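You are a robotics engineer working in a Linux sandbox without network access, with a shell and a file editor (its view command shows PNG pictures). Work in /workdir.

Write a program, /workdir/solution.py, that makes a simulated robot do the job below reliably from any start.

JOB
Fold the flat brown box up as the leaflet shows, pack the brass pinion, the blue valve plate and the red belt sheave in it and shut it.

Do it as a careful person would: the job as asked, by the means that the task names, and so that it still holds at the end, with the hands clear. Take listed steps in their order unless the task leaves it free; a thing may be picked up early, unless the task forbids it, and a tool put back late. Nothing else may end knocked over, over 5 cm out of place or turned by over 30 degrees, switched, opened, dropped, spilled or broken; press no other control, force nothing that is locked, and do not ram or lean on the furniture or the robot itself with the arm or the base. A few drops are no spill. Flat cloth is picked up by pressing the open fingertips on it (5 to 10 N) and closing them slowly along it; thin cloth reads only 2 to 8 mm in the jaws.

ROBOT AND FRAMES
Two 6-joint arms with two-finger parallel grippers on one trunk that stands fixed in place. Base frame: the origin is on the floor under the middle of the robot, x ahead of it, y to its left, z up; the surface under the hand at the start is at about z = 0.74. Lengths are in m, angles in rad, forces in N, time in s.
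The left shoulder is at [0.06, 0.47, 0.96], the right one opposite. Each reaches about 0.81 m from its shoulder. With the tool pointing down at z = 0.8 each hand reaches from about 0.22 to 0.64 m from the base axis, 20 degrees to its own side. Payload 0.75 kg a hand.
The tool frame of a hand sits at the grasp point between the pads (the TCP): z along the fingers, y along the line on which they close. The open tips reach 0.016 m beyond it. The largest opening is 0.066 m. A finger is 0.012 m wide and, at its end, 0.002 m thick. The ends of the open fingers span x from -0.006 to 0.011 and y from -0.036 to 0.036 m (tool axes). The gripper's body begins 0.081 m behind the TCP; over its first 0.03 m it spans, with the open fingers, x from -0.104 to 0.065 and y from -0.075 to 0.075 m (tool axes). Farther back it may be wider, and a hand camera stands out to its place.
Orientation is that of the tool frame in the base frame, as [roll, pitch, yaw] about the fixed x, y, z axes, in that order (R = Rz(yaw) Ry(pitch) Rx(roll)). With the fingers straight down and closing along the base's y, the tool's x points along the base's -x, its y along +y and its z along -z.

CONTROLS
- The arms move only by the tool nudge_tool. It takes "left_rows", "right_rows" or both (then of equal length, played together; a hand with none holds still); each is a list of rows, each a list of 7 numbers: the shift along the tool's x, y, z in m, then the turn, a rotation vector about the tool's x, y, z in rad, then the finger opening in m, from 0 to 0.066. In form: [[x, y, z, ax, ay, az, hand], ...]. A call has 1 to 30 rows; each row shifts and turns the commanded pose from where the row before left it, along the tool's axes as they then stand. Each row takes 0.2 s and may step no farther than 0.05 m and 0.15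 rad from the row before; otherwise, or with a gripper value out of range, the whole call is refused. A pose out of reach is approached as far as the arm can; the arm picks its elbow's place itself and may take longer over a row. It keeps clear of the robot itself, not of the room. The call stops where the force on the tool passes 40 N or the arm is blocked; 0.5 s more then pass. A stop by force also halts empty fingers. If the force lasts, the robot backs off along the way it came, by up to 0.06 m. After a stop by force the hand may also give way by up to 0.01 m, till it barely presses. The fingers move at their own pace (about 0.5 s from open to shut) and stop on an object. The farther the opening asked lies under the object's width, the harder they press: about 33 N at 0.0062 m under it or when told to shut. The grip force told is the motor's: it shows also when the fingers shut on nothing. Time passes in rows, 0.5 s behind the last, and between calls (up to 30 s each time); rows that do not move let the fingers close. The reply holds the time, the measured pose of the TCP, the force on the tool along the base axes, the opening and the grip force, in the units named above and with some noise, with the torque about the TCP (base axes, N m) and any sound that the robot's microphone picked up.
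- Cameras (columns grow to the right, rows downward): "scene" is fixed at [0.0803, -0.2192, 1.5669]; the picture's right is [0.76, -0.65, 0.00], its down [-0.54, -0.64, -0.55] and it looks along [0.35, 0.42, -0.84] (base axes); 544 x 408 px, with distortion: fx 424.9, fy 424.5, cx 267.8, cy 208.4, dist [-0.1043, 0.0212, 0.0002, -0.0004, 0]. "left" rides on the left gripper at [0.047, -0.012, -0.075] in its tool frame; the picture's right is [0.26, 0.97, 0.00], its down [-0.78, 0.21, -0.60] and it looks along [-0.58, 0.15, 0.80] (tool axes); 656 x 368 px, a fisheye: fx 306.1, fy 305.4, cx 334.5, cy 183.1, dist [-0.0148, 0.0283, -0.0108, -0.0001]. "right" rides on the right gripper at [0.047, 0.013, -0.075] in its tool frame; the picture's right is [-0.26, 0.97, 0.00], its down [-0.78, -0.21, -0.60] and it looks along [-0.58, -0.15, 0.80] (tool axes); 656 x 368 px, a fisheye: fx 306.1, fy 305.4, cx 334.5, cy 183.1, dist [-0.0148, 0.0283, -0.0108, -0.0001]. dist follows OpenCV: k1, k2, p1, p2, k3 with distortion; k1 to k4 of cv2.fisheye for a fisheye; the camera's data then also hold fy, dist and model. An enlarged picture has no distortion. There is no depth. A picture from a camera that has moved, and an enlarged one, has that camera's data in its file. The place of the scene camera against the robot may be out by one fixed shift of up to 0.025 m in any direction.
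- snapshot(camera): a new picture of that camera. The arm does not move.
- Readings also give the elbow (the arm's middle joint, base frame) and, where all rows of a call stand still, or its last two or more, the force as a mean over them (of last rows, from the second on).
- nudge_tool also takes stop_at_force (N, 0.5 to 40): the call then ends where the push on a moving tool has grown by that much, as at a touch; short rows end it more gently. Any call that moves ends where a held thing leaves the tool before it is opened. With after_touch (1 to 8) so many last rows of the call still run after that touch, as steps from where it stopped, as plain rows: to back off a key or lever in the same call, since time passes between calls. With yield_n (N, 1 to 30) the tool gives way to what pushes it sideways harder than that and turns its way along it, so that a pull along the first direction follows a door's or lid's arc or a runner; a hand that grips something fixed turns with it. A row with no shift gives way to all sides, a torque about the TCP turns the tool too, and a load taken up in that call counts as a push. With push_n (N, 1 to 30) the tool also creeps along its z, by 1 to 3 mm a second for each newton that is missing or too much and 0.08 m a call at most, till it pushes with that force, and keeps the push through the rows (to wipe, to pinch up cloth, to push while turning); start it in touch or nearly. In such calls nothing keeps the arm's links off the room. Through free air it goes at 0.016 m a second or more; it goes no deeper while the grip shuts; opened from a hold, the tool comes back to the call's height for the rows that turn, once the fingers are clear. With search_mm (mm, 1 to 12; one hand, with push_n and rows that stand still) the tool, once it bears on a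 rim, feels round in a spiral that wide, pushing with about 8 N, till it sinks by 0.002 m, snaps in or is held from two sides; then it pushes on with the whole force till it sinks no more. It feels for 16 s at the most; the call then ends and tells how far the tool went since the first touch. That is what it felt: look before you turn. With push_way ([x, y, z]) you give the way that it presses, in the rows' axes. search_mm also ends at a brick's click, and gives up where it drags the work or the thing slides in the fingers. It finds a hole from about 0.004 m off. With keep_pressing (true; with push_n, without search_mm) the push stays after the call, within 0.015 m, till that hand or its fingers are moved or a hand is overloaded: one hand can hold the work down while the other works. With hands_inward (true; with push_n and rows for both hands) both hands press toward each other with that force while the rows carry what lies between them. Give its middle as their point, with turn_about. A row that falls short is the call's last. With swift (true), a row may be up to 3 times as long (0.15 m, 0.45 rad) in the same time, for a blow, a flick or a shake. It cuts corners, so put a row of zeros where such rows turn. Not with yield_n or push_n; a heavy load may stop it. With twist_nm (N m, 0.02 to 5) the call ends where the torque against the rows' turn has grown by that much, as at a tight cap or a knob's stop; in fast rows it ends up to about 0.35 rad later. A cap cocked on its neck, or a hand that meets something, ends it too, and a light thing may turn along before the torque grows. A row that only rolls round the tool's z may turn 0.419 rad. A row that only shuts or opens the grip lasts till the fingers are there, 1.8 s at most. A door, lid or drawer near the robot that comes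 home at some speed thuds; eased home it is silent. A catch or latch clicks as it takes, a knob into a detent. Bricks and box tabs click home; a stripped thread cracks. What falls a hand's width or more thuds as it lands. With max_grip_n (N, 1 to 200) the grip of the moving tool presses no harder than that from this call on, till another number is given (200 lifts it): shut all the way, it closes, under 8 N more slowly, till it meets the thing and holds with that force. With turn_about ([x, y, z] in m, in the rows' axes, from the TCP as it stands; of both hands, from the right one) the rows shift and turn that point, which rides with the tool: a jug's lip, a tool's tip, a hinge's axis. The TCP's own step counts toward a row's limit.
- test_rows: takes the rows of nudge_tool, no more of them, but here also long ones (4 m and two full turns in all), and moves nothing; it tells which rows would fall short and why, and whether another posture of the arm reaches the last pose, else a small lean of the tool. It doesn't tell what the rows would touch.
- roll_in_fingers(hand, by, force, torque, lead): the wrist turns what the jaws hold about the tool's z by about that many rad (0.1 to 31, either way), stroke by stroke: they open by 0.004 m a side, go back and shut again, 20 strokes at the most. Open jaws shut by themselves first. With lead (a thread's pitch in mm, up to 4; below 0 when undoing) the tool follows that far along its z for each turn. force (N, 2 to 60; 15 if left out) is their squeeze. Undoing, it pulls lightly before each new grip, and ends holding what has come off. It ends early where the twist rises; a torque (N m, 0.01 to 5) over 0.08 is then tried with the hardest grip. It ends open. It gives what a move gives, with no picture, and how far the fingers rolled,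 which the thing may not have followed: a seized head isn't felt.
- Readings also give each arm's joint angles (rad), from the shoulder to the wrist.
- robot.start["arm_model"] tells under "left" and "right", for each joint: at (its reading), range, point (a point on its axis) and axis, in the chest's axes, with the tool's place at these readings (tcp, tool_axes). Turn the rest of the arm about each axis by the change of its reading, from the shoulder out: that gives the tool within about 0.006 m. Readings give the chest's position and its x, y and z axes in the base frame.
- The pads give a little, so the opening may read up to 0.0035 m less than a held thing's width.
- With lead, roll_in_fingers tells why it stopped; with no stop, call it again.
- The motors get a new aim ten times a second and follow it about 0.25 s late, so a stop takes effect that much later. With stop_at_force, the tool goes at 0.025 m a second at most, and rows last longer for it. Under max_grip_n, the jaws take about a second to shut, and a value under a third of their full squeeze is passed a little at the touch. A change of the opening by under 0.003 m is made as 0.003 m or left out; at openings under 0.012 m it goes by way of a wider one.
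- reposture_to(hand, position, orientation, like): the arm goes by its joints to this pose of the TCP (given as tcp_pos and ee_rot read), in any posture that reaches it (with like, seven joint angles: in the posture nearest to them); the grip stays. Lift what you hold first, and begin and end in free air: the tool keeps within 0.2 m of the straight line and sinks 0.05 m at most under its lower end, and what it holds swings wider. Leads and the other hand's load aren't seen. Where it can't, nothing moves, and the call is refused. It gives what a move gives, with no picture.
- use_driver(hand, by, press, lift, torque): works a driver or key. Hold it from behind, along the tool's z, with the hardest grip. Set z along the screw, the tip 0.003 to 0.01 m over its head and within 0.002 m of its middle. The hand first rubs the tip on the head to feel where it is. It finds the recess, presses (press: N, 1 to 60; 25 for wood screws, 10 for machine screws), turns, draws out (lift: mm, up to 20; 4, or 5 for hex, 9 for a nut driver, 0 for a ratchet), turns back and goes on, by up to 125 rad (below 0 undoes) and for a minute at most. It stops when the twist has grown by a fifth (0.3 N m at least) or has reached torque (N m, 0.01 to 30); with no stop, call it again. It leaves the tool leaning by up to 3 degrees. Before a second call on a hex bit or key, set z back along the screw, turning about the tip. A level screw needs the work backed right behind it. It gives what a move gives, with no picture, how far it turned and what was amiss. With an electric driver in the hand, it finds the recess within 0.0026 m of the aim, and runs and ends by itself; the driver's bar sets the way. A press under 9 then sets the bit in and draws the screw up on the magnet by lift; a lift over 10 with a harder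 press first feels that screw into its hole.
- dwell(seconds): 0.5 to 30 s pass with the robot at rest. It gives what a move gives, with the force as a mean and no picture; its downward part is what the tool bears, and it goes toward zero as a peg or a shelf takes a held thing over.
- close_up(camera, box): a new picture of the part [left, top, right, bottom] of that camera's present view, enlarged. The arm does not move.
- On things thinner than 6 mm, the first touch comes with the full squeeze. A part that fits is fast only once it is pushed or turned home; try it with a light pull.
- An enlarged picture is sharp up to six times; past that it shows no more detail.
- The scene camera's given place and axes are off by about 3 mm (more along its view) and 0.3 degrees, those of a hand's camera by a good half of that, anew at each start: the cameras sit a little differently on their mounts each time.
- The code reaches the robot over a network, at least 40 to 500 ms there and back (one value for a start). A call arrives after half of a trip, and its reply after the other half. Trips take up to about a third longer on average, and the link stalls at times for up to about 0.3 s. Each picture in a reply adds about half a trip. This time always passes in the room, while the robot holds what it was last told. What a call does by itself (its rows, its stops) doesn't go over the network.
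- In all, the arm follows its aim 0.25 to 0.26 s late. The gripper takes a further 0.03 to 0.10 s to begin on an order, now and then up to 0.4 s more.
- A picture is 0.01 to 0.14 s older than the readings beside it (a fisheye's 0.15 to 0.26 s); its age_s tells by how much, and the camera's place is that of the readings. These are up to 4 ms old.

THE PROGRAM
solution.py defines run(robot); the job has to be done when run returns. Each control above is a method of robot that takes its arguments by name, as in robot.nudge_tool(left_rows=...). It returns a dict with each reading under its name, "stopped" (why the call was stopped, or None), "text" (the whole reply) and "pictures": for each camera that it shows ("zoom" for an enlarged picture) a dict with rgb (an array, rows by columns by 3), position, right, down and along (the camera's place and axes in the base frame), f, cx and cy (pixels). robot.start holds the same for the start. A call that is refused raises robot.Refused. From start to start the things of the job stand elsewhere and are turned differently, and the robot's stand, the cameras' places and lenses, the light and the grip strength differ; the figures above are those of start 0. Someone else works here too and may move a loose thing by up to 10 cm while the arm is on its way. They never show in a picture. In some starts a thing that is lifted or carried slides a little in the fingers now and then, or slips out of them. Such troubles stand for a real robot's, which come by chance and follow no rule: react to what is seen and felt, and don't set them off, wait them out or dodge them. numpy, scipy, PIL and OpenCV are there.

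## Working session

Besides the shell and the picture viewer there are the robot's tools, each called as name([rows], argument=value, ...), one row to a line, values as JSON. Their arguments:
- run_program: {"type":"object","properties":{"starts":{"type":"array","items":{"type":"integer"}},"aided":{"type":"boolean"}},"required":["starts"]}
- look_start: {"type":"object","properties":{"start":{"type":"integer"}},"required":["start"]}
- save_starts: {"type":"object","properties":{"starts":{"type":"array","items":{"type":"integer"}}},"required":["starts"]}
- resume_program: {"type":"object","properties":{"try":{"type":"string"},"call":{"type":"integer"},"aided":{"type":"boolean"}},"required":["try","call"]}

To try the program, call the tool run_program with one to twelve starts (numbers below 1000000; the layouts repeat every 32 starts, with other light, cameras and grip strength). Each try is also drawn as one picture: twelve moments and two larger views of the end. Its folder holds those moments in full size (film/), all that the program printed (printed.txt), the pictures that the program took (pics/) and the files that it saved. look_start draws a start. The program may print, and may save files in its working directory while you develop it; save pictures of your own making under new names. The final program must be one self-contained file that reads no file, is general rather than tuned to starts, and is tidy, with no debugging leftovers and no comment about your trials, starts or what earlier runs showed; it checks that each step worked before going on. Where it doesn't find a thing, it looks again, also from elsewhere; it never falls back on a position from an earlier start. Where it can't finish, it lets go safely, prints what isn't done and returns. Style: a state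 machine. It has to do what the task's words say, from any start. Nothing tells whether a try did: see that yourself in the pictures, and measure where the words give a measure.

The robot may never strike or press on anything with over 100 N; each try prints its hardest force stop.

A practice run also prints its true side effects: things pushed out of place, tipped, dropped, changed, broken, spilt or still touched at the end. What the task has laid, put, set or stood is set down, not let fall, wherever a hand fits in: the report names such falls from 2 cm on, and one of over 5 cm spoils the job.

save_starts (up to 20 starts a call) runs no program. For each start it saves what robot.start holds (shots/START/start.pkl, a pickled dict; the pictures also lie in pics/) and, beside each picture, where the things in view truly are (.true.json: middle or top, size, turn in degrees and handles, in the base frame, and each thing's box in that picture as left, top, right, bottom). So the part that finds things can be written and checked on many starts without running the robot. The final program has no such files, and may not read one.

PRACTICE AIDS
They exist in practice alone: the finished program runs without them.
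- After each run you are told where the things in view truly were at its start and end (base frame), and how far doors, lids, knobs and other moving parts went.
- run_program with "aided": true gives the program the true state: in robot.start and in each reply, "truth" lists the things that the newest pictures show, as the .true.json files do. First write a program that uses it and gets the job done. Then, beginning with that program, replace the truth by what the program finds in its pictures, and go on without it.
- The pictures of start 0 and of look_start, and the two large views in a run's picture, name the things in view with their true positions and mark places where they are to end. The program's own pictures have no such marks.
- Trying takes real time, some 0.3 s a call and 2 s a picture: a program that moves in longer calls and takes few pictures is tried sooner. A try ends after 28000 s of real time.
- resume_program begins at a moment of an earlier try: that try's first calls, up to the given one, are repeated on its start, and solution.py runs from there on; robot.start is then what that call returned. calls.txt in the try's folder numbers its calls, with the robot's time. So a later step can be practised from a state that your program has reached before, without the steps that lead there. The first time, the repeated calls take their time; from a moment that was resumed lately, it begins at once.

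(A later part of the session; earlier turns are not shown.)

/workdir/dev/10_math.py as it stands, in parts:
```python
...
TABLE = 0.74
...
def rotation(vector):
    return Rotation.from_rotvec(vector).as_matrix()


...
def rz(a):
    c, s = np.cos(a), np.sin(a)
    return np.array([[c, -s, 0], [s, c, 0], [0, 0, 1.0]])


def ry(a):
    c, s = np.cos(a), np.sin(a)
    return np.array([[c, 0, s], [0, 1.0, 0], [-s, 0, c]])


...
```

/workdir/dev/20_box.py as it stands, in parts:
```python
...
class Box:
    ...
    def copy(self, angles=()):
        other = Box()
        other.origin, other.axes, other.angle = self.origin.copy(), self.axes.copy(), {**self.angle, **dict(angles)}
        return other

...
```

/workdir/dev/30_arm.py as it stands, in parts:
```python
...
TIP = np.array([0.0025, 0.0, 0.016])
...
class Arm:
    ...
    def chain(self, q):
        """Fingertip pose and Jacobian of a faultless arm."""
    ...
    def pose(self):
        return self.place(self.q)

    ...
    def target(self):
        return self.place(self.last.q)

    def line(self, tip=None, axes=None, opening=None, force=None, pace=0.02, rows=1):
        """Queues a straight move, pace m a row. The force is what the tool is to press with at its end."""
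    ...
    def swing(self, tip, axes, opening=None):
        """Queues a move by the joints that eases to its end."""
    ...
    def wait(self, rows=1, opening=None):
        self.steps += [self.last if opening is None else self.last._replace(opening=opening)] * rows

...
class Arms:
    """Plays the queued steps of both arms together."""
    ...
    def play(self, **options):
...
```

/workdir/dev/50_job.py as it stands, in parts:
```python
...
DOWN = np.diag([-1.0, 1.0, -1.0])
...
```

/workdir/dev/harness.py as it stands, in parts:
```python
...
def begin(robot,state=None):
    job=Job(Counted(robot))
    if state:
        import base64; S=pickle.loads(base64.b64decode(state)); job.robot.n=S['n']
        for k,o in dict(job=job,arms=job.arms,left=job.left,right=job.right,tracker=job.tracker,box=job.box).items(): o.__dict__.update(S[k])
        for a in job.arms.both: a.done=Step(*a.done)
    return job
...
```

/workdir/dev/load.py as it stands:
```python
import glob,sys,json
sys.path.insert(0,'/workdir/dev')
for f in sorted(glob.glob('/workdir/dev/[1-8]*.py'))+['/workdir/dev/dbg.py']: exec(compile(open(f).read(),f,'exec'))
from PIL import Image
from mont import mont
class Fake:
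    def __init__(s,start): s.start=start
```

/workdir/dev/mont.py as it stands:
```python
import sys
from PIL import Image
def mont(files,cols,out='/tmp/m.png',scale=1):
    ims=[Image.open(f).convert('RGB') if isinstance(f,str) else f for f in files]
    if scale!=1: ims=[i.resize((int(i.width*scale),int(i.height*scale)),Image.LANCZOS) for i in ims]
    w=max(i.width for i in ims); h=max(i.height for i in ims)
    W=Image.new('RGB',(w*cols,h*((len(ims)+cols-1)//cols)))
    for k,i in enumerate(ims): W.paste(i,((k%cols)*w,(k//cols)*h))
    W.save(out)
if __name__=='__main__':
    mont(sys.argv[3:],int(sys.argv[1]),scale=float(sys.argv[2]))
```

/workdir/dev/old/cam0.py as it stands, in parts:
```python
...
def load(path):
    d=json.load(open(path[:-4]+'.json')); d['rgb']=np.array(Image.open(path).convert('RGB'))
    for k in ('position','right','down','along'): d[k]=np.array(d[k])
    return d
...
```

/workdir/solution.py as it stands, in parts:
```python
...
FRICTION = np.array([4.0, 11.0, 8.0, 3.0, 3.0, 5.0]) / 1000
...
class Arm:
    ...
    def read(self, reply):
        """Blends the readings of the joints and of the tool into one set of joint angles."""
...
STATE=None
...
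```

run_program(starts=[7], aided=true)

```text
start 7: the program crashed; ended at 41 s after 28 calls; force stops 0; side effects: sb box is still touched; picture: runs/015_start7/film.png
truly, at the start (base frame, m): flat brown box middle [0.348, 0.102, 0.741], turned 3.0 degrees; brass pinion middle [0.541, -0.043, 0.749], turned 1.0 degrees; flat brown box inside top [0.348, 0.104, 0.743], turned 3.0 degrees; blue valve plate middle [0.525, -0.208, 0.749], turned -43.0 degrees; red belt sheave middle [0.427, -0.156, 0.749], turned -140.0 degrees; flat brown box back wall middle [0.342, 0.201, 0.741], turned to -0.0 degrees (shut 90.0, open 0.0); flat brown box left side middle [0.234, 0.096, 0.741], turned to 0.0 degrees (shut 90.0, open 0.0); flat brown box front wall middle [0.354, 0.003, 0.741], turned to -0.0 degrees (shut 90.0, open 0.0); flat brown box inner wall middle [0.357, -0.048, 0.741], turned to 0.0 degrees (shut 90.0, open 0.0); flat brown box right side middle [0.462, 0.109, 0.741], turned to 0.0 degrees (shut 90.0, open 0.0); flat brown box left back ear middle [0.229, 0.194, 0.741], turned to 0.0 degrees (shut 90.0, open 0.0); flat brown box wall top middle [0.355, -0.023, 0.741], turned to -0.0 degrees (shut 90.0, open 0.0); flat brown box right back ear middle [0.456, 0.207, 0.741], turned to 0.0 degrees (shut 90.0, open 0.0); flat brown box left front ear middle [0.24, -0.006, 0.741], turned to -0.0 degrees (shut 90.0, open 0.0); flat brown box right front ear middle [0.468, 0.007, 0.741], turned to -0.0 degrees (shut 90.0, open 0.0); flat brown box lid middle [0.337, 0.295, 0.741], turned to 0.0 degrees (shut 90.0, open 0.0)
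truly, at the end (base frame, m): flat brown box middle [0.352, 0.108, 0.741], turned 7.0 degrees; brass pinion middle [0.541, -0.043, 0.749], turned 1.0 degrees; flat brown box inside top [0.351, 0.109, 0.743], turned 7.0 degrees; blue valve plate middle [0.525, -0.208, 0.749], turned -43.0 degrees; red belt sheave middle [0.427, -0.156, 0.749], turned -140.0 degrees; flat brown box right side middle [0.465, 0.122, 0.742], turned to 0.0 degrees (shut 90.0, open 0.0); flat brown box right front ear middle [0.477, 0.021, 0.742], turned to 1.2 degrees (shut 90.0, open 0.0); flat brown box back wall middle [0.339, 0.206, 0.741], turned to 0.0 degrees (shut 90.0, open 0.0); flat brown box front wall middle [0.364, 0.009, 0.742], turned to 0.0 degrees (shut 90.0, open 0.0); flat brown box wall top middle [0.367, -0.016, 0.742], turned to -0.0 degrees (shut 90.0, open 0.0); flat brown box right back ear middle [0.452, 0.22, 0.742], turned to 0.0 degrees (shut 90.0, open 0.0); flat brown box inner wall middle [0.37, -0.042, 0.742], turned to -0.0 degrees (shut 90.0, open 0.0); flat brown box left side middle [0.238, 0.094, 0.742], turned to 0.0 degrees (shut 90.0, open 0.0); flat brown box left back ear middle [0.226, 0.191, 0.742], turned to 0.0 degrees (shut 90.0, open 0.0); flat brown box left front ear middle [0.251, -0.007, 0.742], turned to 0.0 degrees (shut 90.0, open 0.0); flat brown box lid middle [0.327, 0.3, 0.742], turned to -0.0 degrees (shut 90.0, open 0.0)
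truly, parts that move: flat brown box back wall turns from 90 (shut) to 0 (open) degrees: -0 at the start, -0 to -0 on the way, 0 at the end; flat brown box left side turns from 90 (shut) to 0 (open) degrees: 0 at the start, 0 to 0 on the way, 0 at the end; flat brown box front wall turns from 90 (shut) to 0 (open) degrees: -0 at the start, -0 to -0 on the way, 0 at the end; flat brown box inner wall turns from 90 (shut) to 0 (open) degrees: 0 at the start, 0 to 0 on the way, -0 at the end; flat brown box right side turns from 90 (shut) to 0 (open) degrees: 0 at the start, 0 to 0 on the way, 0 at the end; flat brown box left back ear turns from 90 (shut) to 0 (open) degrees: 0 at the start, 0 to 0 on the way, 0 at the end; flat brown box wall top turns from 90 (shut) to 0 (open) degrees: -0 at the start, -0 to -0 on the way, -0 at the end; flat brown box right back ear turns from 90 (shut) to 0 (open) degrees: 0 at the start, 0 to 0 on the way, 0 at the end
] g66.0 
[ -0.406 -20.406  -5.538  -5.201  -2.979   4.946] [  4.743 -31.367  -7.013   1.279  -3.552  -0.966]
down t=32 [0.348, 0.102, 0.741] y3.0 t0  | l [26.2 -1.1  4.9] e[ 1.2 -1.1  1.9] F[-4  5  5] g60.0 | r [ 111.5 -109.7   15.5] e[-0.4  1.9  5.3] F[-1 -2  2] g66.0 
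press t=33 [0.348, 0.101, 0.741] y3.0 t0  | l [26.4 -2.1  4.8] e[ 1.4 -2.1  1.8] F[-3  1 12] g60.0 | r [ 110.3 -111.7   10.6] e[-1.6 -0.   0.4] F[0 1 2] g66.0 
[ -1.489 -27.152  -7.842 -20.184   3.141   0.375] [  0.    -14.483  -9.15  -38.424   2.659   0.023]
press t=34 [0.348, 0.101, 0.741] y3.0 t0  | l [26.1 -2.5  4.7] e[ 1.1 -2.5  1.7] F[-1 -1 18] g59.8 | r [ 110.  -112.     9.5] e[-1.9 -0.4 -0.7] F[-5 -5  7] g65.5 
[ -4.899 -39.745 -18.771 -36.778   5.17   -2.413] [  0.    -27.173 -17.178 -71.456   4.056   0.011]
touch t=36 [0.348, 0.101, 0.741] y3.0 t0  | l [26.1 -2.6  4.8] e[ 1.1 -2.6  1.8] F[-2 -1 18] g60.0 | r [ 110.1 -103.3   11.4] e[-1.8 -1.7  1.2] F[ -9 -10   2] g66.0 
push t=37 [0.351, 0.108, 0.741] y7.0 t0 fFE=1 | l [29.1  2.6  5.1] e[4.1 2.6 2.1] F[ 0  1 19] g60.3 | r [ 91.8 -73.4  19.9] e[-20.2  28.2   9.7] F[ -8 -11   2] g66.0 
lift 15 t=38 [0.351, 0.108, 0.741] y7.0 t0 fFE=1 | l [29.   2.5  5.1] e[4.  2.5 2.1] F[ 0  3 22] g60.2 | r [ 65.1 -47.8  36.3] e[-46.9  51.8   9.7] F[ 0  0 -5] g66.0 
lift 30 t=39 [0.351, 0.108, 0.741] y7.0 t0 fFE=1 | l [29.   2.5  5.1] e[4.  2.5 2.1] F[ 0  3 22] g60.2 | r [ 69.7 -47.1  51.8] e[-42.2  46.5  10.8] F[-12 -13   0] g66.0 
lift 45 t=41 [0.352, 0.108, 0.741] y7.0 t0 fFE=1 | l [29.1  2.6  5.1] e[4.1 2.6 2.1] F[ 0  2 21] g60.2 | r [ 73.1 -45.7  59.2] e[-38.8  38.4   5.9] F[-13 -14   2] g66.0 
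Traceback (most recent call last):
  File "solution.py", line 669, in run
    R.line(fin(b.at(112,-73.5-59.5*cos(a),1+59.5*sin(a)),ar),force=b.way(0,7*cos(a)+1.5*sin(a),1.5*cos(a)-7*sin(a)))
    ~~~~~~^^^^^^^^^^^^^^^^^^^^^^^^^^^^^^^^^^^^^^^^^^^^^^^^^^^^^^^^^^^^^^^^^^^^^^^^^^^^^^^^^^^^^^^^^^^^^^^^^^^^^^^^^^
  File "solution.py", line 290, in line
    q = self.solve(start + (tip - start) * share, was @ rotation(turn * share), self.last.q)
  File "solution.py", line 247, in solve
    raise OutOfReach(f"the {self.name} arm meets a joint limit at {np.round(tip, 3)}")
<run_path>.OutOfReach: the right arm meets a joint limit at [0.466 0.033 0.798]
```

```bash
cd /workdir; cat $(ls -d runs/* | tail -1)/printed.txt
```

```text
left [ 0.894 20.081  2.608 -1.613 -0.744  5.293]
right [-0.216 21.083 -4.038 -1.739  9.567 -1.812]
left 212 [-0.186  0.073  0.041  2.201 -0.022  1.925] [-3.684 17.181 10.723  4.964 -3.757 -5.539]
right 259 [-0.305 -0.085 -0.02   1.291 -1.132  0.961] [-1.111 18.088 14.318 -0.002 -2.927  0.432]
left 144 [-0.085  0.028  0.217  2.226 -0.17   1.807] [-0.55  18.025  4.038  7.882 -1.772 -1.863]
right 218 [-0.144 -0.036  0.003  1.394 -1.17   1.56 ] [ 2.777 17.075  6.626 -7.727 -1.047  8.939]
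left 141 [-0.286 -0.039  0.191  2.164  0.119  2.108] [-2.91  16.279  7.088 11.716  6.674 -7.545]
right 152 [-0.263 -0.033  0.049  1.392 -1.128  1.52 ] [-0.339 20.661  6.047  0.774  6.713 -0.328]
left 169 [-0.252  0.134 -0.076  2.067  0.305  2.219] [-0.373 15.793  8.18   5.195 -5.901 -0.234]
right 224 [-0.073  0.083 -0.14   1.327 -0.979  1.948] [ 3.795 16.069  6.324 -8.537 -3.49   9.479]
[0.349 0.106 0.742] 3.5080154246988102
## call 14 cal t=21 [0.348, 0.102, 0.741] y3.0 t0 
hover t=31 [0.348, 0.102, 0.741] y3.0 t0  | l [25.5 -0.2 25.5] e[ 0.5 -0.2  0.5] F[ 6 -5 -5] g60.0 | r [ 111.3 -111.2   35.7] e[-0.7  0.5  0.5] F[15 12 -4] g66.0 
[ -0.406 -20.406  -5.538  -5.201  -2.979   4.946] [  4.743 -31.367  -7.013   1.279  -3.552  -0.966]
down t=32 [0.348, 0.102, 0.741] y3.0 t0  | l [26.2 -1.1  4.9] e[ 1.2 -1.1  1.9] F[-4  5  5] g60.0 | r [ 111.5 -109.7   15.5] e[-0.4  1.9  5.3] F[-1 -2  2] g66.0 
press t=33 [0.348, 0.101, 0.741] y3.0 t0  | l [26.4 -2.1  4.8] e[ 1.4 -2.1  1.8] F[-3  1 12] g60.0 | r [ 110.3 -111.7   10.6] e[-1.6 -0.   0.4] F[0 1 2] g66.0 
[ -1.489 -27.152  -7.842 -20.184   3.141   0.375] [  0.    -14.483  -9.15  -38.424   2.659   0.023]
press t=34 [0.348, 0.101, 0.741] y3.0 t0  | l [26.1 -2.5  4.7] e[ 1.1 -2.5  1.7] F[-1 -1 18] g59.8 | r [ 110.  -112.     9.5] e[-1.9 -0.4 -0.7] F[-5 -5  7] g65.5 
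[ -4.899 -39.745 -18.771 -36.778   5.17   -2.413] [  0.    -27.173 -17.178 -71.456   4.056   0.011]
touch t=36 [0.348, 0.101, 0.741] y3.0 t0  | l [26.1 -2.6  4.8] e[ 1.1 -2.6  1.8] F[-2 -1 18] g60.0 | r [ 110.1 -103.3   11.4] e[-1.8 -1.7  1.2] F[ -9 -10   2] g66.0 
push t=37 [0.351, 0.108, 0.741] y7.0 t0 fFE=1 | l [29.1  2.6  5.1] e[4.1 2.6 2.1] F[ 0  1 19] g60.3 | r [ 91.8 -73.4  19.9] e[-20.2  28.2   9.7] F[ -8 -11   2] g66.0 
lift 15 t=38 [0.351, 0.108, 0.741] y7.0 t0 fFE=1 | l [29.   2.5  5.1] e[4.  2.5 2.1] F[ 0  3 22] g60.2 | r [ 65.1 -47.8  36.3] e[-46.9  51.8   9.7] F[ 0  0 -5] g66.0 
lift 30 t=39 [0.351, 0.108, 0.741] y7.0 t0 fFE=1 | l [29.   2.5  5.1] e[4.  2.5 2.1] F[ 0  3 22] g60.2 | r [ 69.7 -47.1  51.8] e[-42.2  46.5  10.8] F[-12 -13   0] g66.0 
lift 45 t=41 [0.352, 0.108, 0.741] y7.0 t0 fFE=1 | l [29.1  2.6  5.1] e[4.1 2.6 2.1] F[ 0  2 21] g60.2 | r [ 73.1 -45.7  59.2] e[-38.8  38.4   5.9] F[-13 -14   2] g66.0 
Traceback (most recent call last):
  File "solution.py", line 669, in run
    R.line(fin(b.at(112,-73.5-59.5*cos(a),1+59.5*sin(a)),ar),force=b.way(0,7*cos(a)+1.5*sin(a),1.5*cos(a)-7*sin(a)))
    ~~~~~~^^^^^^^^^^^^^^^^^^^^^^^^^^^^^^^^^^^^^^^^^^^^^^^^^^^^^^^^^^^^^^^^^^^^^^^^^^^^^^^^^^^^^^^^^^^^^^^^^^^^^^^^^^
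  File "solution.py", line 290, in line
    q = self.solve(start + (tip - start) * share, was @ rotation(turn * share), self.last.q)
  File "solution.py", line 247, in solve
    raise OutOfReach(f"the {self.name} arm meets a joint limit at {np.round(tip, 3)}")
<run_path>.OutOfReach: the right arm meets a joint limit at [0.466 0.033 0.798]
```

```bash
cd /workdir; dev/mk runs/015_start7/state_14_cal.pkl <<'E'
def run(robot):
    job=begin(robot,STATE); A=job.arms; L,R=A.both; D=[]
    for a in A.both: a.bias[:]=[0,-0.017,-0.006,0,0,0]
    rng=np.random.default_rng(0)
    for az,E,spin in ((0.9,55,0),(-0.8,65,1.2),(0.2,80,-1)):
        for a in A.both:
            ax=rz(-a.side*(0.4+az))@ry(-np.radians(90-E))@DOWN@rz(spin*a.side)
            p=np.array([0.53,0.40,TABLE]) if a is L else np.array([0.40,-0.30,TABLE])
            a.swing(p+[0,0,0.1],ax,0); a.line(p+[0,0,0.02]); 
        A.play()
        for a in A.both: a.line(a.target[0]-[0,0,0.022],pace=0.008)
        A.play(); q0={a:a.q.copy() for a in A.both}; P0={a:a.pose for a in A.both}
        for k in range(14):
            for a in A.both:
                d=np.r_[rng.normal(0,0.004,2),-rng.uniform(0.002,0.013)]
                a.line(P0[a][0]+d,rotation(rng.normal(0,0.02,3))@P0[a][1],rows=2); a.wait(3)
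            A.play()
            D.append({a.name:dict(q=a.q.copy(),aim=a.aim.copy(),q0=q0[a],F=A.reply[a.name+'_mean force'],T=A.reply[a.name+'_torque'],off=a.offset,tip=a.pose[0]) for a in A.both})
        for a in A.both: a.line(a.target[0]+[0,0,0.1])
        A.play()
    pickle.dump(D,open('k.pkl','wb'))
E
```

```text
(no output)
```

resume_program(try="015_start7", call=14, aided=true)

```text
start 7: the program crashed; ended at 27 s after 3 calls; force stops 1, the hardest at 49 N; side effects: none; picture: runs/016_start7/film.png
truly, at the start (base frame, m): flat brown box middle [0.348, 0.102, 0.741], turned 3.0 degrees; brass pinion middle [0.541, -0.043, 0.749], turned 1.0 degrees; flat brown box inside top [0.348, 0.104, 0.743], turned 3.0 degrees; blue valve plate middle [0.525, -0.208, 0.749], turned -43.0 degrees; red belt sheave middle [0.427, -0.156, 0.749], turned -140.0 degrees; flat brown box back wall middle [0.342, 0.201, 0.741], turned to -0.0 degrees (shut 90.0, open 0.0); flat brown box left side middle [0.234, 0.096, 0.741], turned to 0.0 degrees (shut 90.0, open 0.0); flat brown box front wall middle [0.354, 0.003, 0.741], turned to -0.0 degrees (shut 90.0, open 0.0); flat brown box inner wall middle [0.357, -0.048, 0.741], turned to 0.0 degrees (shut 90.0, open 0.0); flat brown box right side middle [0.462, 0.109, 0.741], turned to 0.0 degrees (shut 90.0, open 0.0); flat brown box left back ear middle [0.229, 0.194, 0.741], turned to 0.0 degrees (shut 90.0, open 0.0); flat brown box wall top middle [0.355, -0.023, 0.741], turned to -0.0 degrees (shut 90.0, open 0.0); flat brown box right back ear middle [0.456, 0.207, 0.741], turned to 0.0 degrees (shut 90.0, open 0.0); flat brown box left front ear middle [0.24, -0.006, 0.741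], turned to -0.0 degrees (shut 90.0, open 0.0); flat brown box right front ear middle [0.468, 0.007, 0.741], turned to -0.0 degrees (shut 90.0, open 0.0); flat brown box lid middle [0.337, 0.295, 0.741], turned to 0.0 degrees (shut 90.0, open 0.0)
truly, at the end (base frame, m): flat brown box middle [0.348, 0.102, 0.741], turned 3.0 degrees; brass pinion middle [0.541, -0.043, 0.749], turned 1.0 degrees; flat brown box inside top [0.348, 0.104, 0.743], turned 3.0 degrees; red belt sheave middle [0.427, -0.156, 0.749], turned -140.0 degrees; flat brown box right lid wing middle [0.441, 0.304, 0.741], turned to 0.0 degrees (shut 90.0, open 0.0); flat brown box lid flap middle [0.332, 0.385, 0.741], turned to 0.0 degrees (shut 90.0, open 0.0); flat brown box right back ear middle [0.456, 0.207, 0.741], turned to 0.0 degrees (shut 90.0, open 0.0); flat brown box lid middle [0.337, 0.295, 0.741], turned to 0.0 degrees (shut 90.0, open 0.0); flat brown box inner wall middle [0.357, -0.048, 0.741], turned to 0.0 degrees (shut 90.0, open 0.0); flat brown box back wall middle [0.342, 0.201, 0.741], turned to -0.0 degrees (shut 90.0, open 0.0); flat brown box wall top middle [0.355, -0.023, 0.741], turned to -0.0 degrees (shut 90.0, open 0.0); flat brown box right side middle [0.462, 0.109, 0.741], turned to 0.0 degrees (shut 90.0, open 0.0); flat brown box left lid wing middle [0.233, 0.292, 0.741], turned to 0.0 degrees (shut 90.0, open 0.0); flat brown box front wall middle [0.354, 0.003, 0.741], turned to -0.0 degrees (shut 90.0, open 0.0); flat brown box right front ear middle [0.468, 0.007, 0.741], turned to -0.0 degrees (shut 90.0, open 0.0); leaflet middle [0.758, 0.151, 0.873], turned -85.0 degrees
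truly, parts that move: flat brown box back wall turns from 90 (shut) to 0 (open) degrees: -0 at the start, -0 to -0 on the way, -0 at the end; flat brown box left side turns from 90 (shut) to 0 (open) degrees: 0 at the start, 0 to 0 on the way, 0 at the end; flat brown box front wall turns from 90 (shut) to 0 (open) degrees: -0 at the start, -0 to -0 on the way, -0 at the end; flat brown box inner wall turns from 90 (shut) to 0 (open) degrees: 0 at the start, 0 to 0 on the way, 0 at the end; flat brown box right side turns from 90 (shut) to 0 (open) degrees: 0 at the start, 0 to 0 on the way, 0 at the end; flat brown box left back ear turns from 90 (shut) to 0 (open) degrees: 0 at the start, 0 to 0 on the way, 0 at the end; flat brown box wall top turns from 90 (shut) to 0 (open) degrees: -0 at the start, -0 to -0 on the way, -0 at the end; flat brown box right back ear turns from 90 (shut) to 0 (open) degrees: 0 at the start, 0 to 0 on the way, 0 at the end
Traceback (most recent call last):
  File "solution.py", line 662, in run
    A.play()
    ~~~~~~^^
  File "solution.py", line 363, in play
    raise Trouble(f"a move was cut short: {self.reply['stopped'] or text[-200:]}")
<run_path>.Trouble: a move was cut short: stopped in row 3 (right hand): the force on the tool passed its limit at 49 N (the readings are from after the stop); the commanded pose is now the measured one
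```

```bash
cd /workdir; tail -4 runs/016_start7/calls.txt | cut -c1-600; ls runs/016_start7/film; python3 dev/mont.py 2 0.8 $(ls runs/016_start7/film/* | tail -2)
```

```text
14 21.2 s snapshot
15 24.6 s nudge_tool
16 25.8 s nudge_tool
17 27.0 s nudge_tool
00_0s.png
01_0s.png
02_10s.png
03_10s.png
04_10s.png
05_17s.png
06_17s.png
07_25s.png
08_25s.png
09_25s.png
10_27s.png
11_27s.png
```

View /tmp/m.png

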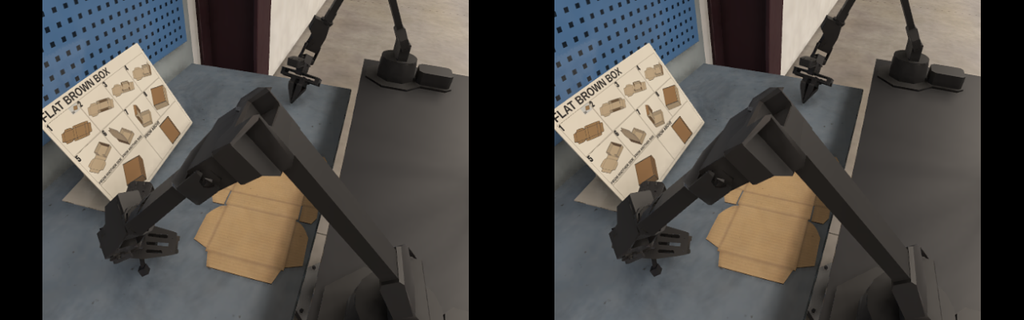

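```bash
cd /workdir; sed -i 's/rng.normal(0,0.004,2),-rng.uniform(0.002,0.013)/rng.normal(0,0.003,2),-rng.uniform(0.001,0.007)/; s/\[0.40,-0.30,TABLE\]/[0.50,-0.32,TABLE]/; s/a.line(P0\[a\]\[0\]+d,rotation(rng.normal(0,0.02,3))/a.line(P0[a][0]+d,rotation(rng.normal(0,0.012,3))/' solution.py; python3 - <<'E'
s=open('/workdir/solution.py').read()
s=s.replace("a.wait(3)\n            A.play()","a.wait(3)\n            try: A.play()\n            except Trouble as e: print(e); continue").replace("    for a in A.both: a.bias[:]=[0,-0.017,-0.006,0,0,0]\n","    for a in A.both: a.bias[:]=[0,-0.017,-0.006,0,0,0]\n    FRICTION[:]=0\n")
open('/workdir/solution.py','w').write(s)
E
```

```text
(no output)
```

resume_program(try="015_start7", call=14)

```text
start 7: the program ran to its end; ended at 107 s after 51 calls; force stops 0; side effects: none; picture: runs/017_start7/film.png
truly, at the start (base frame, m): flat brown box middle [0.348, 0.102, 0.741], turned 3.0 degrees; brass pinion middle [0.541, -0.043, 0.749], turned 1.0 degrees; flat brown box inside top [0.348, 0.104, 0.743], turned 3.0 degrees; blue valve plate middle [0.525, -0.208, 0.749], turned -43.0 degrees; red belt sheave middle [0.427, -0.156, 0.749], turned -140.0 degrees; flat brown box back wall middle [0.342, 0.201, 0.741], turned to -0.0 degrees (shut 90.0, open 0.0); flat brown box left side middle [0.234, 0.096, 0.741], turned to 0.0 degrees (shut 90.0, open 0.0); flat brown box front wall middle [0.354, 0.003, 0.741], turned to -0.0 degrees (shut 90.0, open 0.0); flat brown box inner wall middle [0.357, -0.048, 0.741], turned to 0.0 degrees (shut 90.0, open 0.0); flat brown box right side middle [0.462, 0.109, 0.741], turned to 0.0 degrees (shut 90.0, open 0.0); flat brown box left back ear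 middle [0.229, 0.194, 0.741], turned to 0.0 degrees (shut 90.0, open 0.0); flat brown box wall top middle [0.355, -0.023, 0.741], turned to -0.0 degrees (shut 90.0, open 0.0); flat brown box right back ear middle [0.456, 0.207, 0.741], turned to 0.0 degrees (shut 90.0, open 0.0); flat brown box left front ear middle [0.24, -0.006, 0.741], turned to -0.0 degrees (shut 90.0, open 0.0); flat brown box right front ear middle [0.468, 0.007, 0.741], turned to -0.0 degrees (shut 90.0, open 0.0); flat brown box lid middle [0.337, 0.295, 0.741], turned to 0.0 degrees (shut 90.0, open 0.0)
truly, at the end (base frame, m): flat brown box middle [0.348, 0.102, 0.741], turned 3.0 degrees; brass pinion middle [0.541, -0.043, 0.749], turned 1.0 degrees; flat brown box inside top [0.348, 0.104, 0.743], turned 3.0 degrees; blue valve plate middle [0.525, -0.208, 0.749], turned -43.0 degrees; red belt sheave middle [0.427, -0.156, 0.749], turned -140.0 degrees; flat brown box right lid wing middle [0.441, 0.304, 0.741], turned to 0.0 degrees (shut 90.0, open 0.0); flat brown box lid flap middle [0.332, 0.385, 0.741], turned to 0.0 degrees (shut 90.0, open 0.0); flat brown box right back ear middle [0.456, 0.207, 0.741], turned to 0.0 degrees (shut 90.0, open 0.0); flat brown box lid middle [0.337, 0.295, 0.741], turned to 0.0 degrees (shut 90.0, open 0.0); flat brown box back wall middle [0.342, 0.201, 0.741], turned to -0.0 degrees (shut 90.0, open 0.0); flat brown box right side middle [0.462, 0.109, 0.741], turned to 0.0 degrees (shut 90.0, open 0.0); flat brown box inner wall middle [0.357, -0.048, 0.741], turned to 0.0 degrees (shut 90.0, open 0.0); flat brown box left lid wing middle [0.233, 0.292, 0.741], turned to 0.0 degrees (shut 90.0, open 0.0); leaflet middle [0.758, 0.151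, 0.873], turned -85.0 degrees; flat brown box wall top middle [0.355, -0.023, 0.741], turned to -0.0 degrees (shut 90.0, open 0.0); flat brown box right front ear middle [0.468, 0.007, 0.741], turned to -0.0 degrees (shut 90.0, open 0.0)
truly, parts that move: flat brown box back wall turns from 90 (shut) to 0 (open) degrees: -0 at the start, -0 to -0 on the way, -0 at the end; flat brown box left side turns from 90 (shut) to 0 (open) degrees: 0 at the start, 0 to 0 on the way, 0 at the end; flat brown box front wall turns from 90 (shut) to 0 (open) degrees: -0 at the start, -0 to -0 on the way, -0 at the end; flat brown box inner wall turns from 90 (shut) to 0 (open) degrees: 0 at the start, 0 to 0 on the way, 0 at the end; flat brown box right side turns from 90 (shut) to 0 (open) degrees: 0 at the start, 0 to 0 on the way, 0 at the end; flat brown box left back ear turns from 90 (shut) to 0 (open) degrees: 0 at the start, 0 to 0 on the way, 0 at the end; flat brown box wall top turns from 90 (shut) to 0 (open) degrees: -0 at the start, -0 to -0 on the way, -0 at the end; flat brown box right back ear turns from 90 (shut) to 0 (open) degrees: 0 at the start, 0 to 0 on the way, 0 at the end
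```

```bash
cd /workdir; cat > /tmp/k.py <<'E'
exec(open('/workdir/dev/load.py').read())
D=pickle.load(open(sorted(glob.glob('/workdir/runs/*/k.pkl'))[-1],'rb')); S=pickle.load(open('/workdir/shots/7/start.pkl','rb')); A=Arms(Fake(S))
for a in A.both:
    X=[];Y=[]; keys=[]
    for d in D:
        d=d[a.name]; k=tuple(d['q0']); 
        if k not in keys: keys.append(k)
        tip,ax,J=a.chain(d['q']); J=J.copy(); J[:3]+=np.cross(J[3:].T,-ax@TIP).T
        M=np.linalg.inv(J.T); e=d['q']-d['aim']; B=np.zeros((6,18)); B[:,6*keys.index(k):6*keys.index(k)+6]=np.eye(6)
        W=np.array([1,1,1,5,5,5.])[:,None]
        X.append(W*np.c_[M*e,B]); Y.append(W[:,0]*np.r_[d['F'],d['T']])
        if len(X)%3==0: print(np.round(e*1000),np.round(J.T@np.r_[d['F'],d['T']],2),d['F'],d['T'],np.round(d['tip']*1000,1))
    X=np.array(X);Y=np.array(Y)
    for sl in (slice(0,3),slice(0,6)):
        x=X[:,sl].reshape(-1,24); y=Y[:,sl].ravel(); c=np.linalg.lstsq(x,y,rcond=None)[0]; print(a.name,c[:6],(y-x@c).std(),y.std())
E
python3 /tmp/k.py
```

```text
[ 0. -4. 16.  6.  5. -1.] [-0.33 -2.62  1.98  0.4   2.02  0.03] [-11.37, 0.81, 10.32] [0.08, -0.05, 0.02] [531.4 399.1 742.2]
[ 9. 17. -1. -3.  2.  7.] [ 1.32 -2.31 -2.3  -0.32 -0.58  0.05] [4.1, 2.56, 3.41] [0.01, 0.14, -0.16] [531.5 399.3 742.1]
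[-6.  2.  8. -2. -0. -8.] [-1.23 -2.32  0.63 -0.2   1.46 -0.06] [-5.8, -1.95, 7.58] [0.03, 0.02, 0.07] [532.6 399.3 742.1]
[ 6. 17. -8.  1. -1.  2.] [ 0.96 -2.22 -3.2  -0.6  -1.1   0.12] [7.17, 1.3, 1.57] [0.0, -0.04, -0.12] [532.6 399.2 742.1]
[ 5.  7. 16. -1. -1. -2.] [ 0.64  0.13  2.2  -0.21  1.05 -0.03] [-6.61, 2.41, 2.63] [-0.09, -0.05, -0.01] [529.4 404.9 741.2]
[  3.  10.  -3. -16.   5.  24.] [-0.16 -1.56 -1.62  0.19 -0.38  0.01] [2.53, -0.83, 2.33] [0.07, 0.06, 0.03] [533.6 397.3 740.6]
[ 5.  9.  5.  8. -7.  1.] [ 0.13 -1.42 -0.92  0.17 -0.12  0.04] [0.64, 0.29, 2.77] [-0.03, 0.0, -0.06] [532.4 393.3 740.9]
[-8. 20. -8. -7. -0. 14.] [-0.96 -1.4  -3.04  0.27 -1.22  0.04] [6.88, -3.27, -0.13] [0.09, 0.05, 0.0] [531.5 393.8 740.1]
[  3.  17.  -1. -11.  -1.  17.] [-0.26 -0.79 -1.71  0.22 -0.59  0.05] [4.15, -1.2, 0.0] [0.08, 0.07, -0.01] [535.3 401.  741.6]
[ 4. 14. 14. -1. -7.  5.] [-0.12  0.27  1.13 -0.01  0.6  -0.03] [-3.35, 0.17, 0.77] [0.01, -0.03, 0.04] [528.4 399.4 741.7]
[ 8. 13. -1. -4.  0.  1.] [ 0.11 -1.35 -1.3  -0.12 -0.41 -0.07] [2.08, -0.22, 2.09] [-0.02, 0.08, 0.06] [534.7 396.  741.5]
[-2. 18.  2. -4.  4.  5.] [-0.07 -2.39 -2.21 -0.13 -0.61 -0.01] [3.47, -0.64, 3.95] [0.02, 0.21, -0.01] [532.7 398.7 739.3]
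[ 6. 20. -6.  4. 14. -3.] [ 0.43 -2.11 -2.12 -0.01 -0.65 -0.02] [3.85, 0.33, 3.23] [0.05, 0.22, 0.0] [538.  400.2 739.1]
[ 12.  28.  -2. -14.  -6.  22.] [ 0.79 -0.38 -2.86  0.06 -1.72  0.02] [8.84, 0.39, -3.06] [-0.02, -0.08, -0.01] [534.5 400.8 739.4]
left [ 56.405 129.094 102.654 -14.536 -11.64   11.247] 1.2836425043994557 4.133645009339834
left [ 19.574 111.401  49.04    0.25   -3.923  -0.404] 1.7697842803358474 2.9632411548588706
[ 4. 15.  0. -1.  0. -4.] [ 0.05 -0.16 -0.99  0.22 -0.48 -0.05] [2.67, 1.12, -1.21] [-0.05, -0.14, -0.04] [ 498.1 -317.4  743.7]
[-9.  4. 16. -1. -2. -8.] [ 0.36  0.02  2.19 -0.43  1.04  0.01] [-7.12, -1.44, 3.08] [-0.03, -0.06, -0.05] [ 503.9 -319.2  743.6]
[ 1. 11. 11.  2.  5. -1.] [ 0.61 -0.96  0.39  0.02  0.6  -0.03] [-3.03, 0.43, 3.25] [0.0, -0.11, -0.03] [ 499.  -314.4  742.9]
[-6.  4. 17. -2.  8. -2.] [ 0.19 -1.8   1.54 -0.29  1.25  0.01] [-7.79, -2.1, 7.54] [-0.11, -0.06, -0.06] [ 499.8 -316.2  742.8]
[ -4.   2.  15.   7.   2. -17.] [-0.52 -0.33  1.5   0.08  0.79 -0.06] [-4.63, -3.07, 2.93] [0.11, -0.04, 0.12] [ 502.5 -320.5  744.9]
[-3. 20.  5. -3.  2.  4.] [ 0.23  0.26 -1.15 -0.08 -0.76  0.04] [3.57, 1.73, -2.58] [0.1, -0.08, 0.01] [ 499.5 -324.3  742.8]
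[ 4. 14. 14.  9.  1. -8.] [-0.19  1.21  1.94  0.27  0.63  0.02] [-3.99, -1.92, -0.92] [0.06, -0.09, 0.02] [ 497.7 -315.3  741.1]
[-4.  3. 19. -1.  1. -2.] [-0.72 -0.12  1.94  0.18  1.06 -0.02] [-5.49, -3.6, 3.02] [0.06, 0.01, 0.05] [ 505.7 -322.7  745.9]
[ 6.  6. 16. -1. -3.  6.] [-0.18  0.12  2.2   0.29  0.97  0.  ] [-6.5, -2.73, 2.66] [0.05, -0.06, 0.03] [ 501.7 -321.2  743.2]
[-5.  4. 18. -1. -0. -1.] [-0.27  0.33  2.55 -0.12  1.4  -0.01] [-7.2, -3.15, 2.57] [0.0, -0.07, 0.0] [ 497.2 -314.1  742.7]
[  2.  13.   8.  10.   7. -13.] [ 0.08 -0.01  0.16 -0.03  0.06 -0.03] [-0.63, -0.08, 0.16] [-0.01, -0.07, 0.02] [ 498.3 -317.5  741.6]
[ 7.  6. 13. -5.  9. 11.] [0.24 0.21 1.79 0.1  1.11 0.08] [-5.17, -1.03, 2.12] [-0.07, 0.13, -0.08] [ 503.1 -316.4  743.2]
[-8. 16.  9.  8.  4. -9.] [-0.39  0.31  0.02 -0.1   0.02 -0.01] [0.9, -0.63, -0.68] [-0.02, 0.13, 0.02] [ 501.9 -317.9  742.7]
[ 1. 12. 18.  0. -3.  2.] [-0.03  0.67  1.4   0.03  0.63  0.03] [-3.33, -1.11, -0.07] [0.05, -0.05, -0.03] [ 500.6 -319.6  743. ]
right [ 49.824 104.267 120.429 -30.95   -0.403   8.539] 1.0485617048420253 3.936544037852892
right [ 52.314 107.024  55.782  -5.934  -3.26   -1.782] 1.7591125063177453 2.7946607549392795
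```

```bash
cd /workdir; dev/mk runs/015_start7/state_14_cal.pkl <<'E'
def run(robot):
    job=begin(robot,STATE); A=job.arms; L,R=A.both; D=[]
    for a in A.both: a.bias[:]=[0,-0.017,-0.006,0,0,0]
    FRICTION[:]=0
    def rec(tag):
        D.append({a.name:dict(tag=tag,q=a.q.copy(),aim=a.aim.copy(),q0=q0[a],F=A.reply[a.name+'_mean force'],T=A.reply[a.name+'_torque'],off=a.offset,tip=a.pose[0]) for a in A.both})
    for az,E,spin in ((1.2,55,0),(0.2,60,0)):
        for a in A.both:
            ax=rz(-a.side*(0.2+az))@ry(-np.radians(90-E))@DOWN@rz(spin*a.side)
            p=np.array([0.55,0.36,TABLE]) if a is L else np.array([0.55,-0.32,TABLE])
            a.swing(p+[0,0,0.1],ax,0); a.line(p+[0,0,0.02]); 
        A.play()
        for a in A.both: a.line(a.target[0]-[0,0,0.022],pace=0.008); a.wait(3)
        A.play(); q0={a:a.q.copy() for a in A.both}; rec('touch')
        for k in range(4):
            for a in A.both:
                s=a.last; a.steps.append(s._replace(q=s.q+a.chain(s.q)[2][:3].T@[0,0,-6]/[50,265,227,40,40,20])); a.wait(3)
            A.play(); rec('press')
        base={a:a.last for a in A.both}
        for j,d in ((0,0.04),(3,0.03),(4,0.03)):
            for sg in (1,-1,0):
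                for a in A.both:
                    a.steps.append(base[a]._replace(q=base[a].q+np.eye(6)[j]*d*sg)); a.wait(4)
                try: A.play()
                except Trouble as e: print(e); continue
                rec(f'j{j+1}{sg:+d}')
        for a in A.both: a.line(a.target[0]+[0,0,0.1])
        A.play()
    pickle.dump(D,open('k.pkl','wb'))
E
cat > /tmp/k.py <<'E'
exec(open('/workdir/dev/load.py').read())
D=pickle.load(open(sorted(glob.glob('/workdir/runs/*/k.pkl'))[-1],'rb')); S=pickle.load(open('/workdir/shots/7/start.pkl','rb')); A=Arms(Fake(S))
for a in A.both:
    X=[];Y=[]
    for d in D:
        d=d[a.name]
        tip,ax,J=a.chain(d['q']); e=d['q']-d['aim']; t=J[:3].T@d['F']
        print(d['tag'],np.round(e*1000),np.round(t,2),d['F'],d['T'],np.round(d['tip']*1000,1)); X.append(e);Y.append(t)
    X=np.array(X);Y=np.array(Y); print([np.polyfit(X[:,j],Y[:,j],1).round(1) for j in range(5)])
E
```

```text
(no output)
```

resume_program(try="015_start7", call=14)

```text
start 7: the program ran to its end; ended at 75 s after 32 calls; force stops 0; side effects: none; picture: runs/018_start7/film.png
truly, at the start (base frame, m): flat brown box middle [0.348, 0.102, 0.741], turned 3.0 degrees; brass pinion middle [0.541, -0.043, 0.749], turned 1.0 degrees; flat brown box inside top [0.348, 0.104, 0.743], turned 3.0 degrees; blue valve plate middle [0.525, -0.208, 0.749], turned -43.0 degrees; red belt sheave middle [0.427, -0.156, 0.749], turned -140.0 degrees; flat brown box back wall middle [0.342, 0.201, 0.741], turned to -0.0 degrees (shut 90.0, open 0.0); flat brown box left side middle [0.234, 0.096, 0.741], turned to 0.0 degrees (shut 90.0, open 0.0); flat brown box front wall middle [0.354, 0.003, 0.741], turned to -0.0 degrees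 (shut 90.0, open 0.0); flat brown box inner wall middle [0.357, -0.048, 0.741], turned to 0.0 degrees (shut 90.0, open 0.0); flat brown box right side middle [0.462, 0.109, 0.741], turned to 0.0 degrees (shut 90.0, open 0.0); flat brown box left back ear middle [0.229, 0.194, 0.741], turned to 0.0 degrees (shut 90.0, open 0.0); flat brown box wall top middle [0.355, -0.023, 0.741], turned to -0.0 degrees (shut 90.0, open 0.0); flat brown box right back ear middle [0.456, 0.207, 0.741], turned to 0.0 degrees (shut 90.0, open 0.0); flat brown box left front ear middle [0.24, -0.006, 0.741], turned to -0.0 degrees (shut 90.0, open 0.0); flat brown box right front ear middle [0.468, 0.007, 0.741], turned to -0.0 degrees (shut 90.0, open 0.0); flat brown box lid middle [0.337, 0.295, 0.741], turned to 0.0 degrees (shut 90.0, open 0.0)
truly, at the end (base frame, m): flat brown box middle [0.348, 0.102, 0.741], turned 3.0 degrees; brass pinion middle [0.541, -0.043, 0.749], turned 1.0 degrees; flat brown box inside top [0.348, 0.104, 0.743], turned 3.0 degrees; blue valve plate middle [0.525, -0.208, 0.749], turned -43.0 degrees; red belt sheave middle [0.427, -0.156, 0.749], turned -140.0 degrees; flat brown box right lid wing middle [0.441, 0.304, 0.741], turned to 0.0 degrees (shut 90.0, open 0.0); flat brown box right back ear middle [0.456, 0.207, 0.741], turned to 0.0 degrees (shut 90.0, open 0.0); flat brown box lid flap middle [0.332, 0.385, 0.741], turned to 0.0 degrees (shut 90.0, open 0.0); flat brown box lid middle [0.337, 0.295, 0.741], turned to 0.0 degrees (shut 90.0, open 0.0); flat brown box back wall middle [0.342, 0.201, 0.741], turned to -0.0 degrees (shut 90.0, open 0.0); flat brown box right side middle [0.462, 0.109, 0.741], turned to 0.0 degrees (shut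 90.0, open 0.0); flat brown box left lid wing middle [0.233, 0.292, 0.741], turned to 0.0 degrees (shut 90.0, open 0.0); leaflet middle [0.758, 0.151, 0.873], turned -85.0 degrees; flat brown box inner wall middle [0.357, -0.048, 0.741], turned to 0.0 degrees (shut 90.0, open 0.0); flat brown box left back ear middle [0.229, 0.194, 0.741], turned to 0.0 degrees (shut 90.0, open 0.0); flat brown box right front ear middle [0.468, 0.007, 0.741], turned to -0.0 degrees (shut 90.0, open 0.0)
truly, parts that move: flat brown box back wall turns from 90 (shut) to 0 (open) degrees: -0 at the start, -0 to -0 on the way, -0 at the end; flat brown box left side turns from 90 (shut) to 0 (open) degrees: 0 at the start, 0 to 0 on the way, 0 at the end; flat brown box front wall turns from 90 (shut) to 0 (open) degrees: -0 at the start, -0 to -0 on the way, -0 at the end; flat brown box inner wall turns from 90 (shut) to 0 (open) degrees: 0 at the start, 0 to 0 on the way, 0 at the end; flat brown box right side turns from 90 (shut) to 0 (open) degrees: 0 at the start, 0 to 0 on the way, 0 at the end; flat brown box left back ear turns from 90 (shut) to 0 (open) degrees: 0 at the start, 0 to 0 on the way, 0 at the end; flat brown box wall top turns from 90 (shut) to 0 (open) degrees: -0 at the start, -0 to -0 on the way, -0 at the end; flat brown box right back ear turns from 90 (shut) to 0 (open) degrees: 0 at the start, 0 to 0 on the way, 0 at the end
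```

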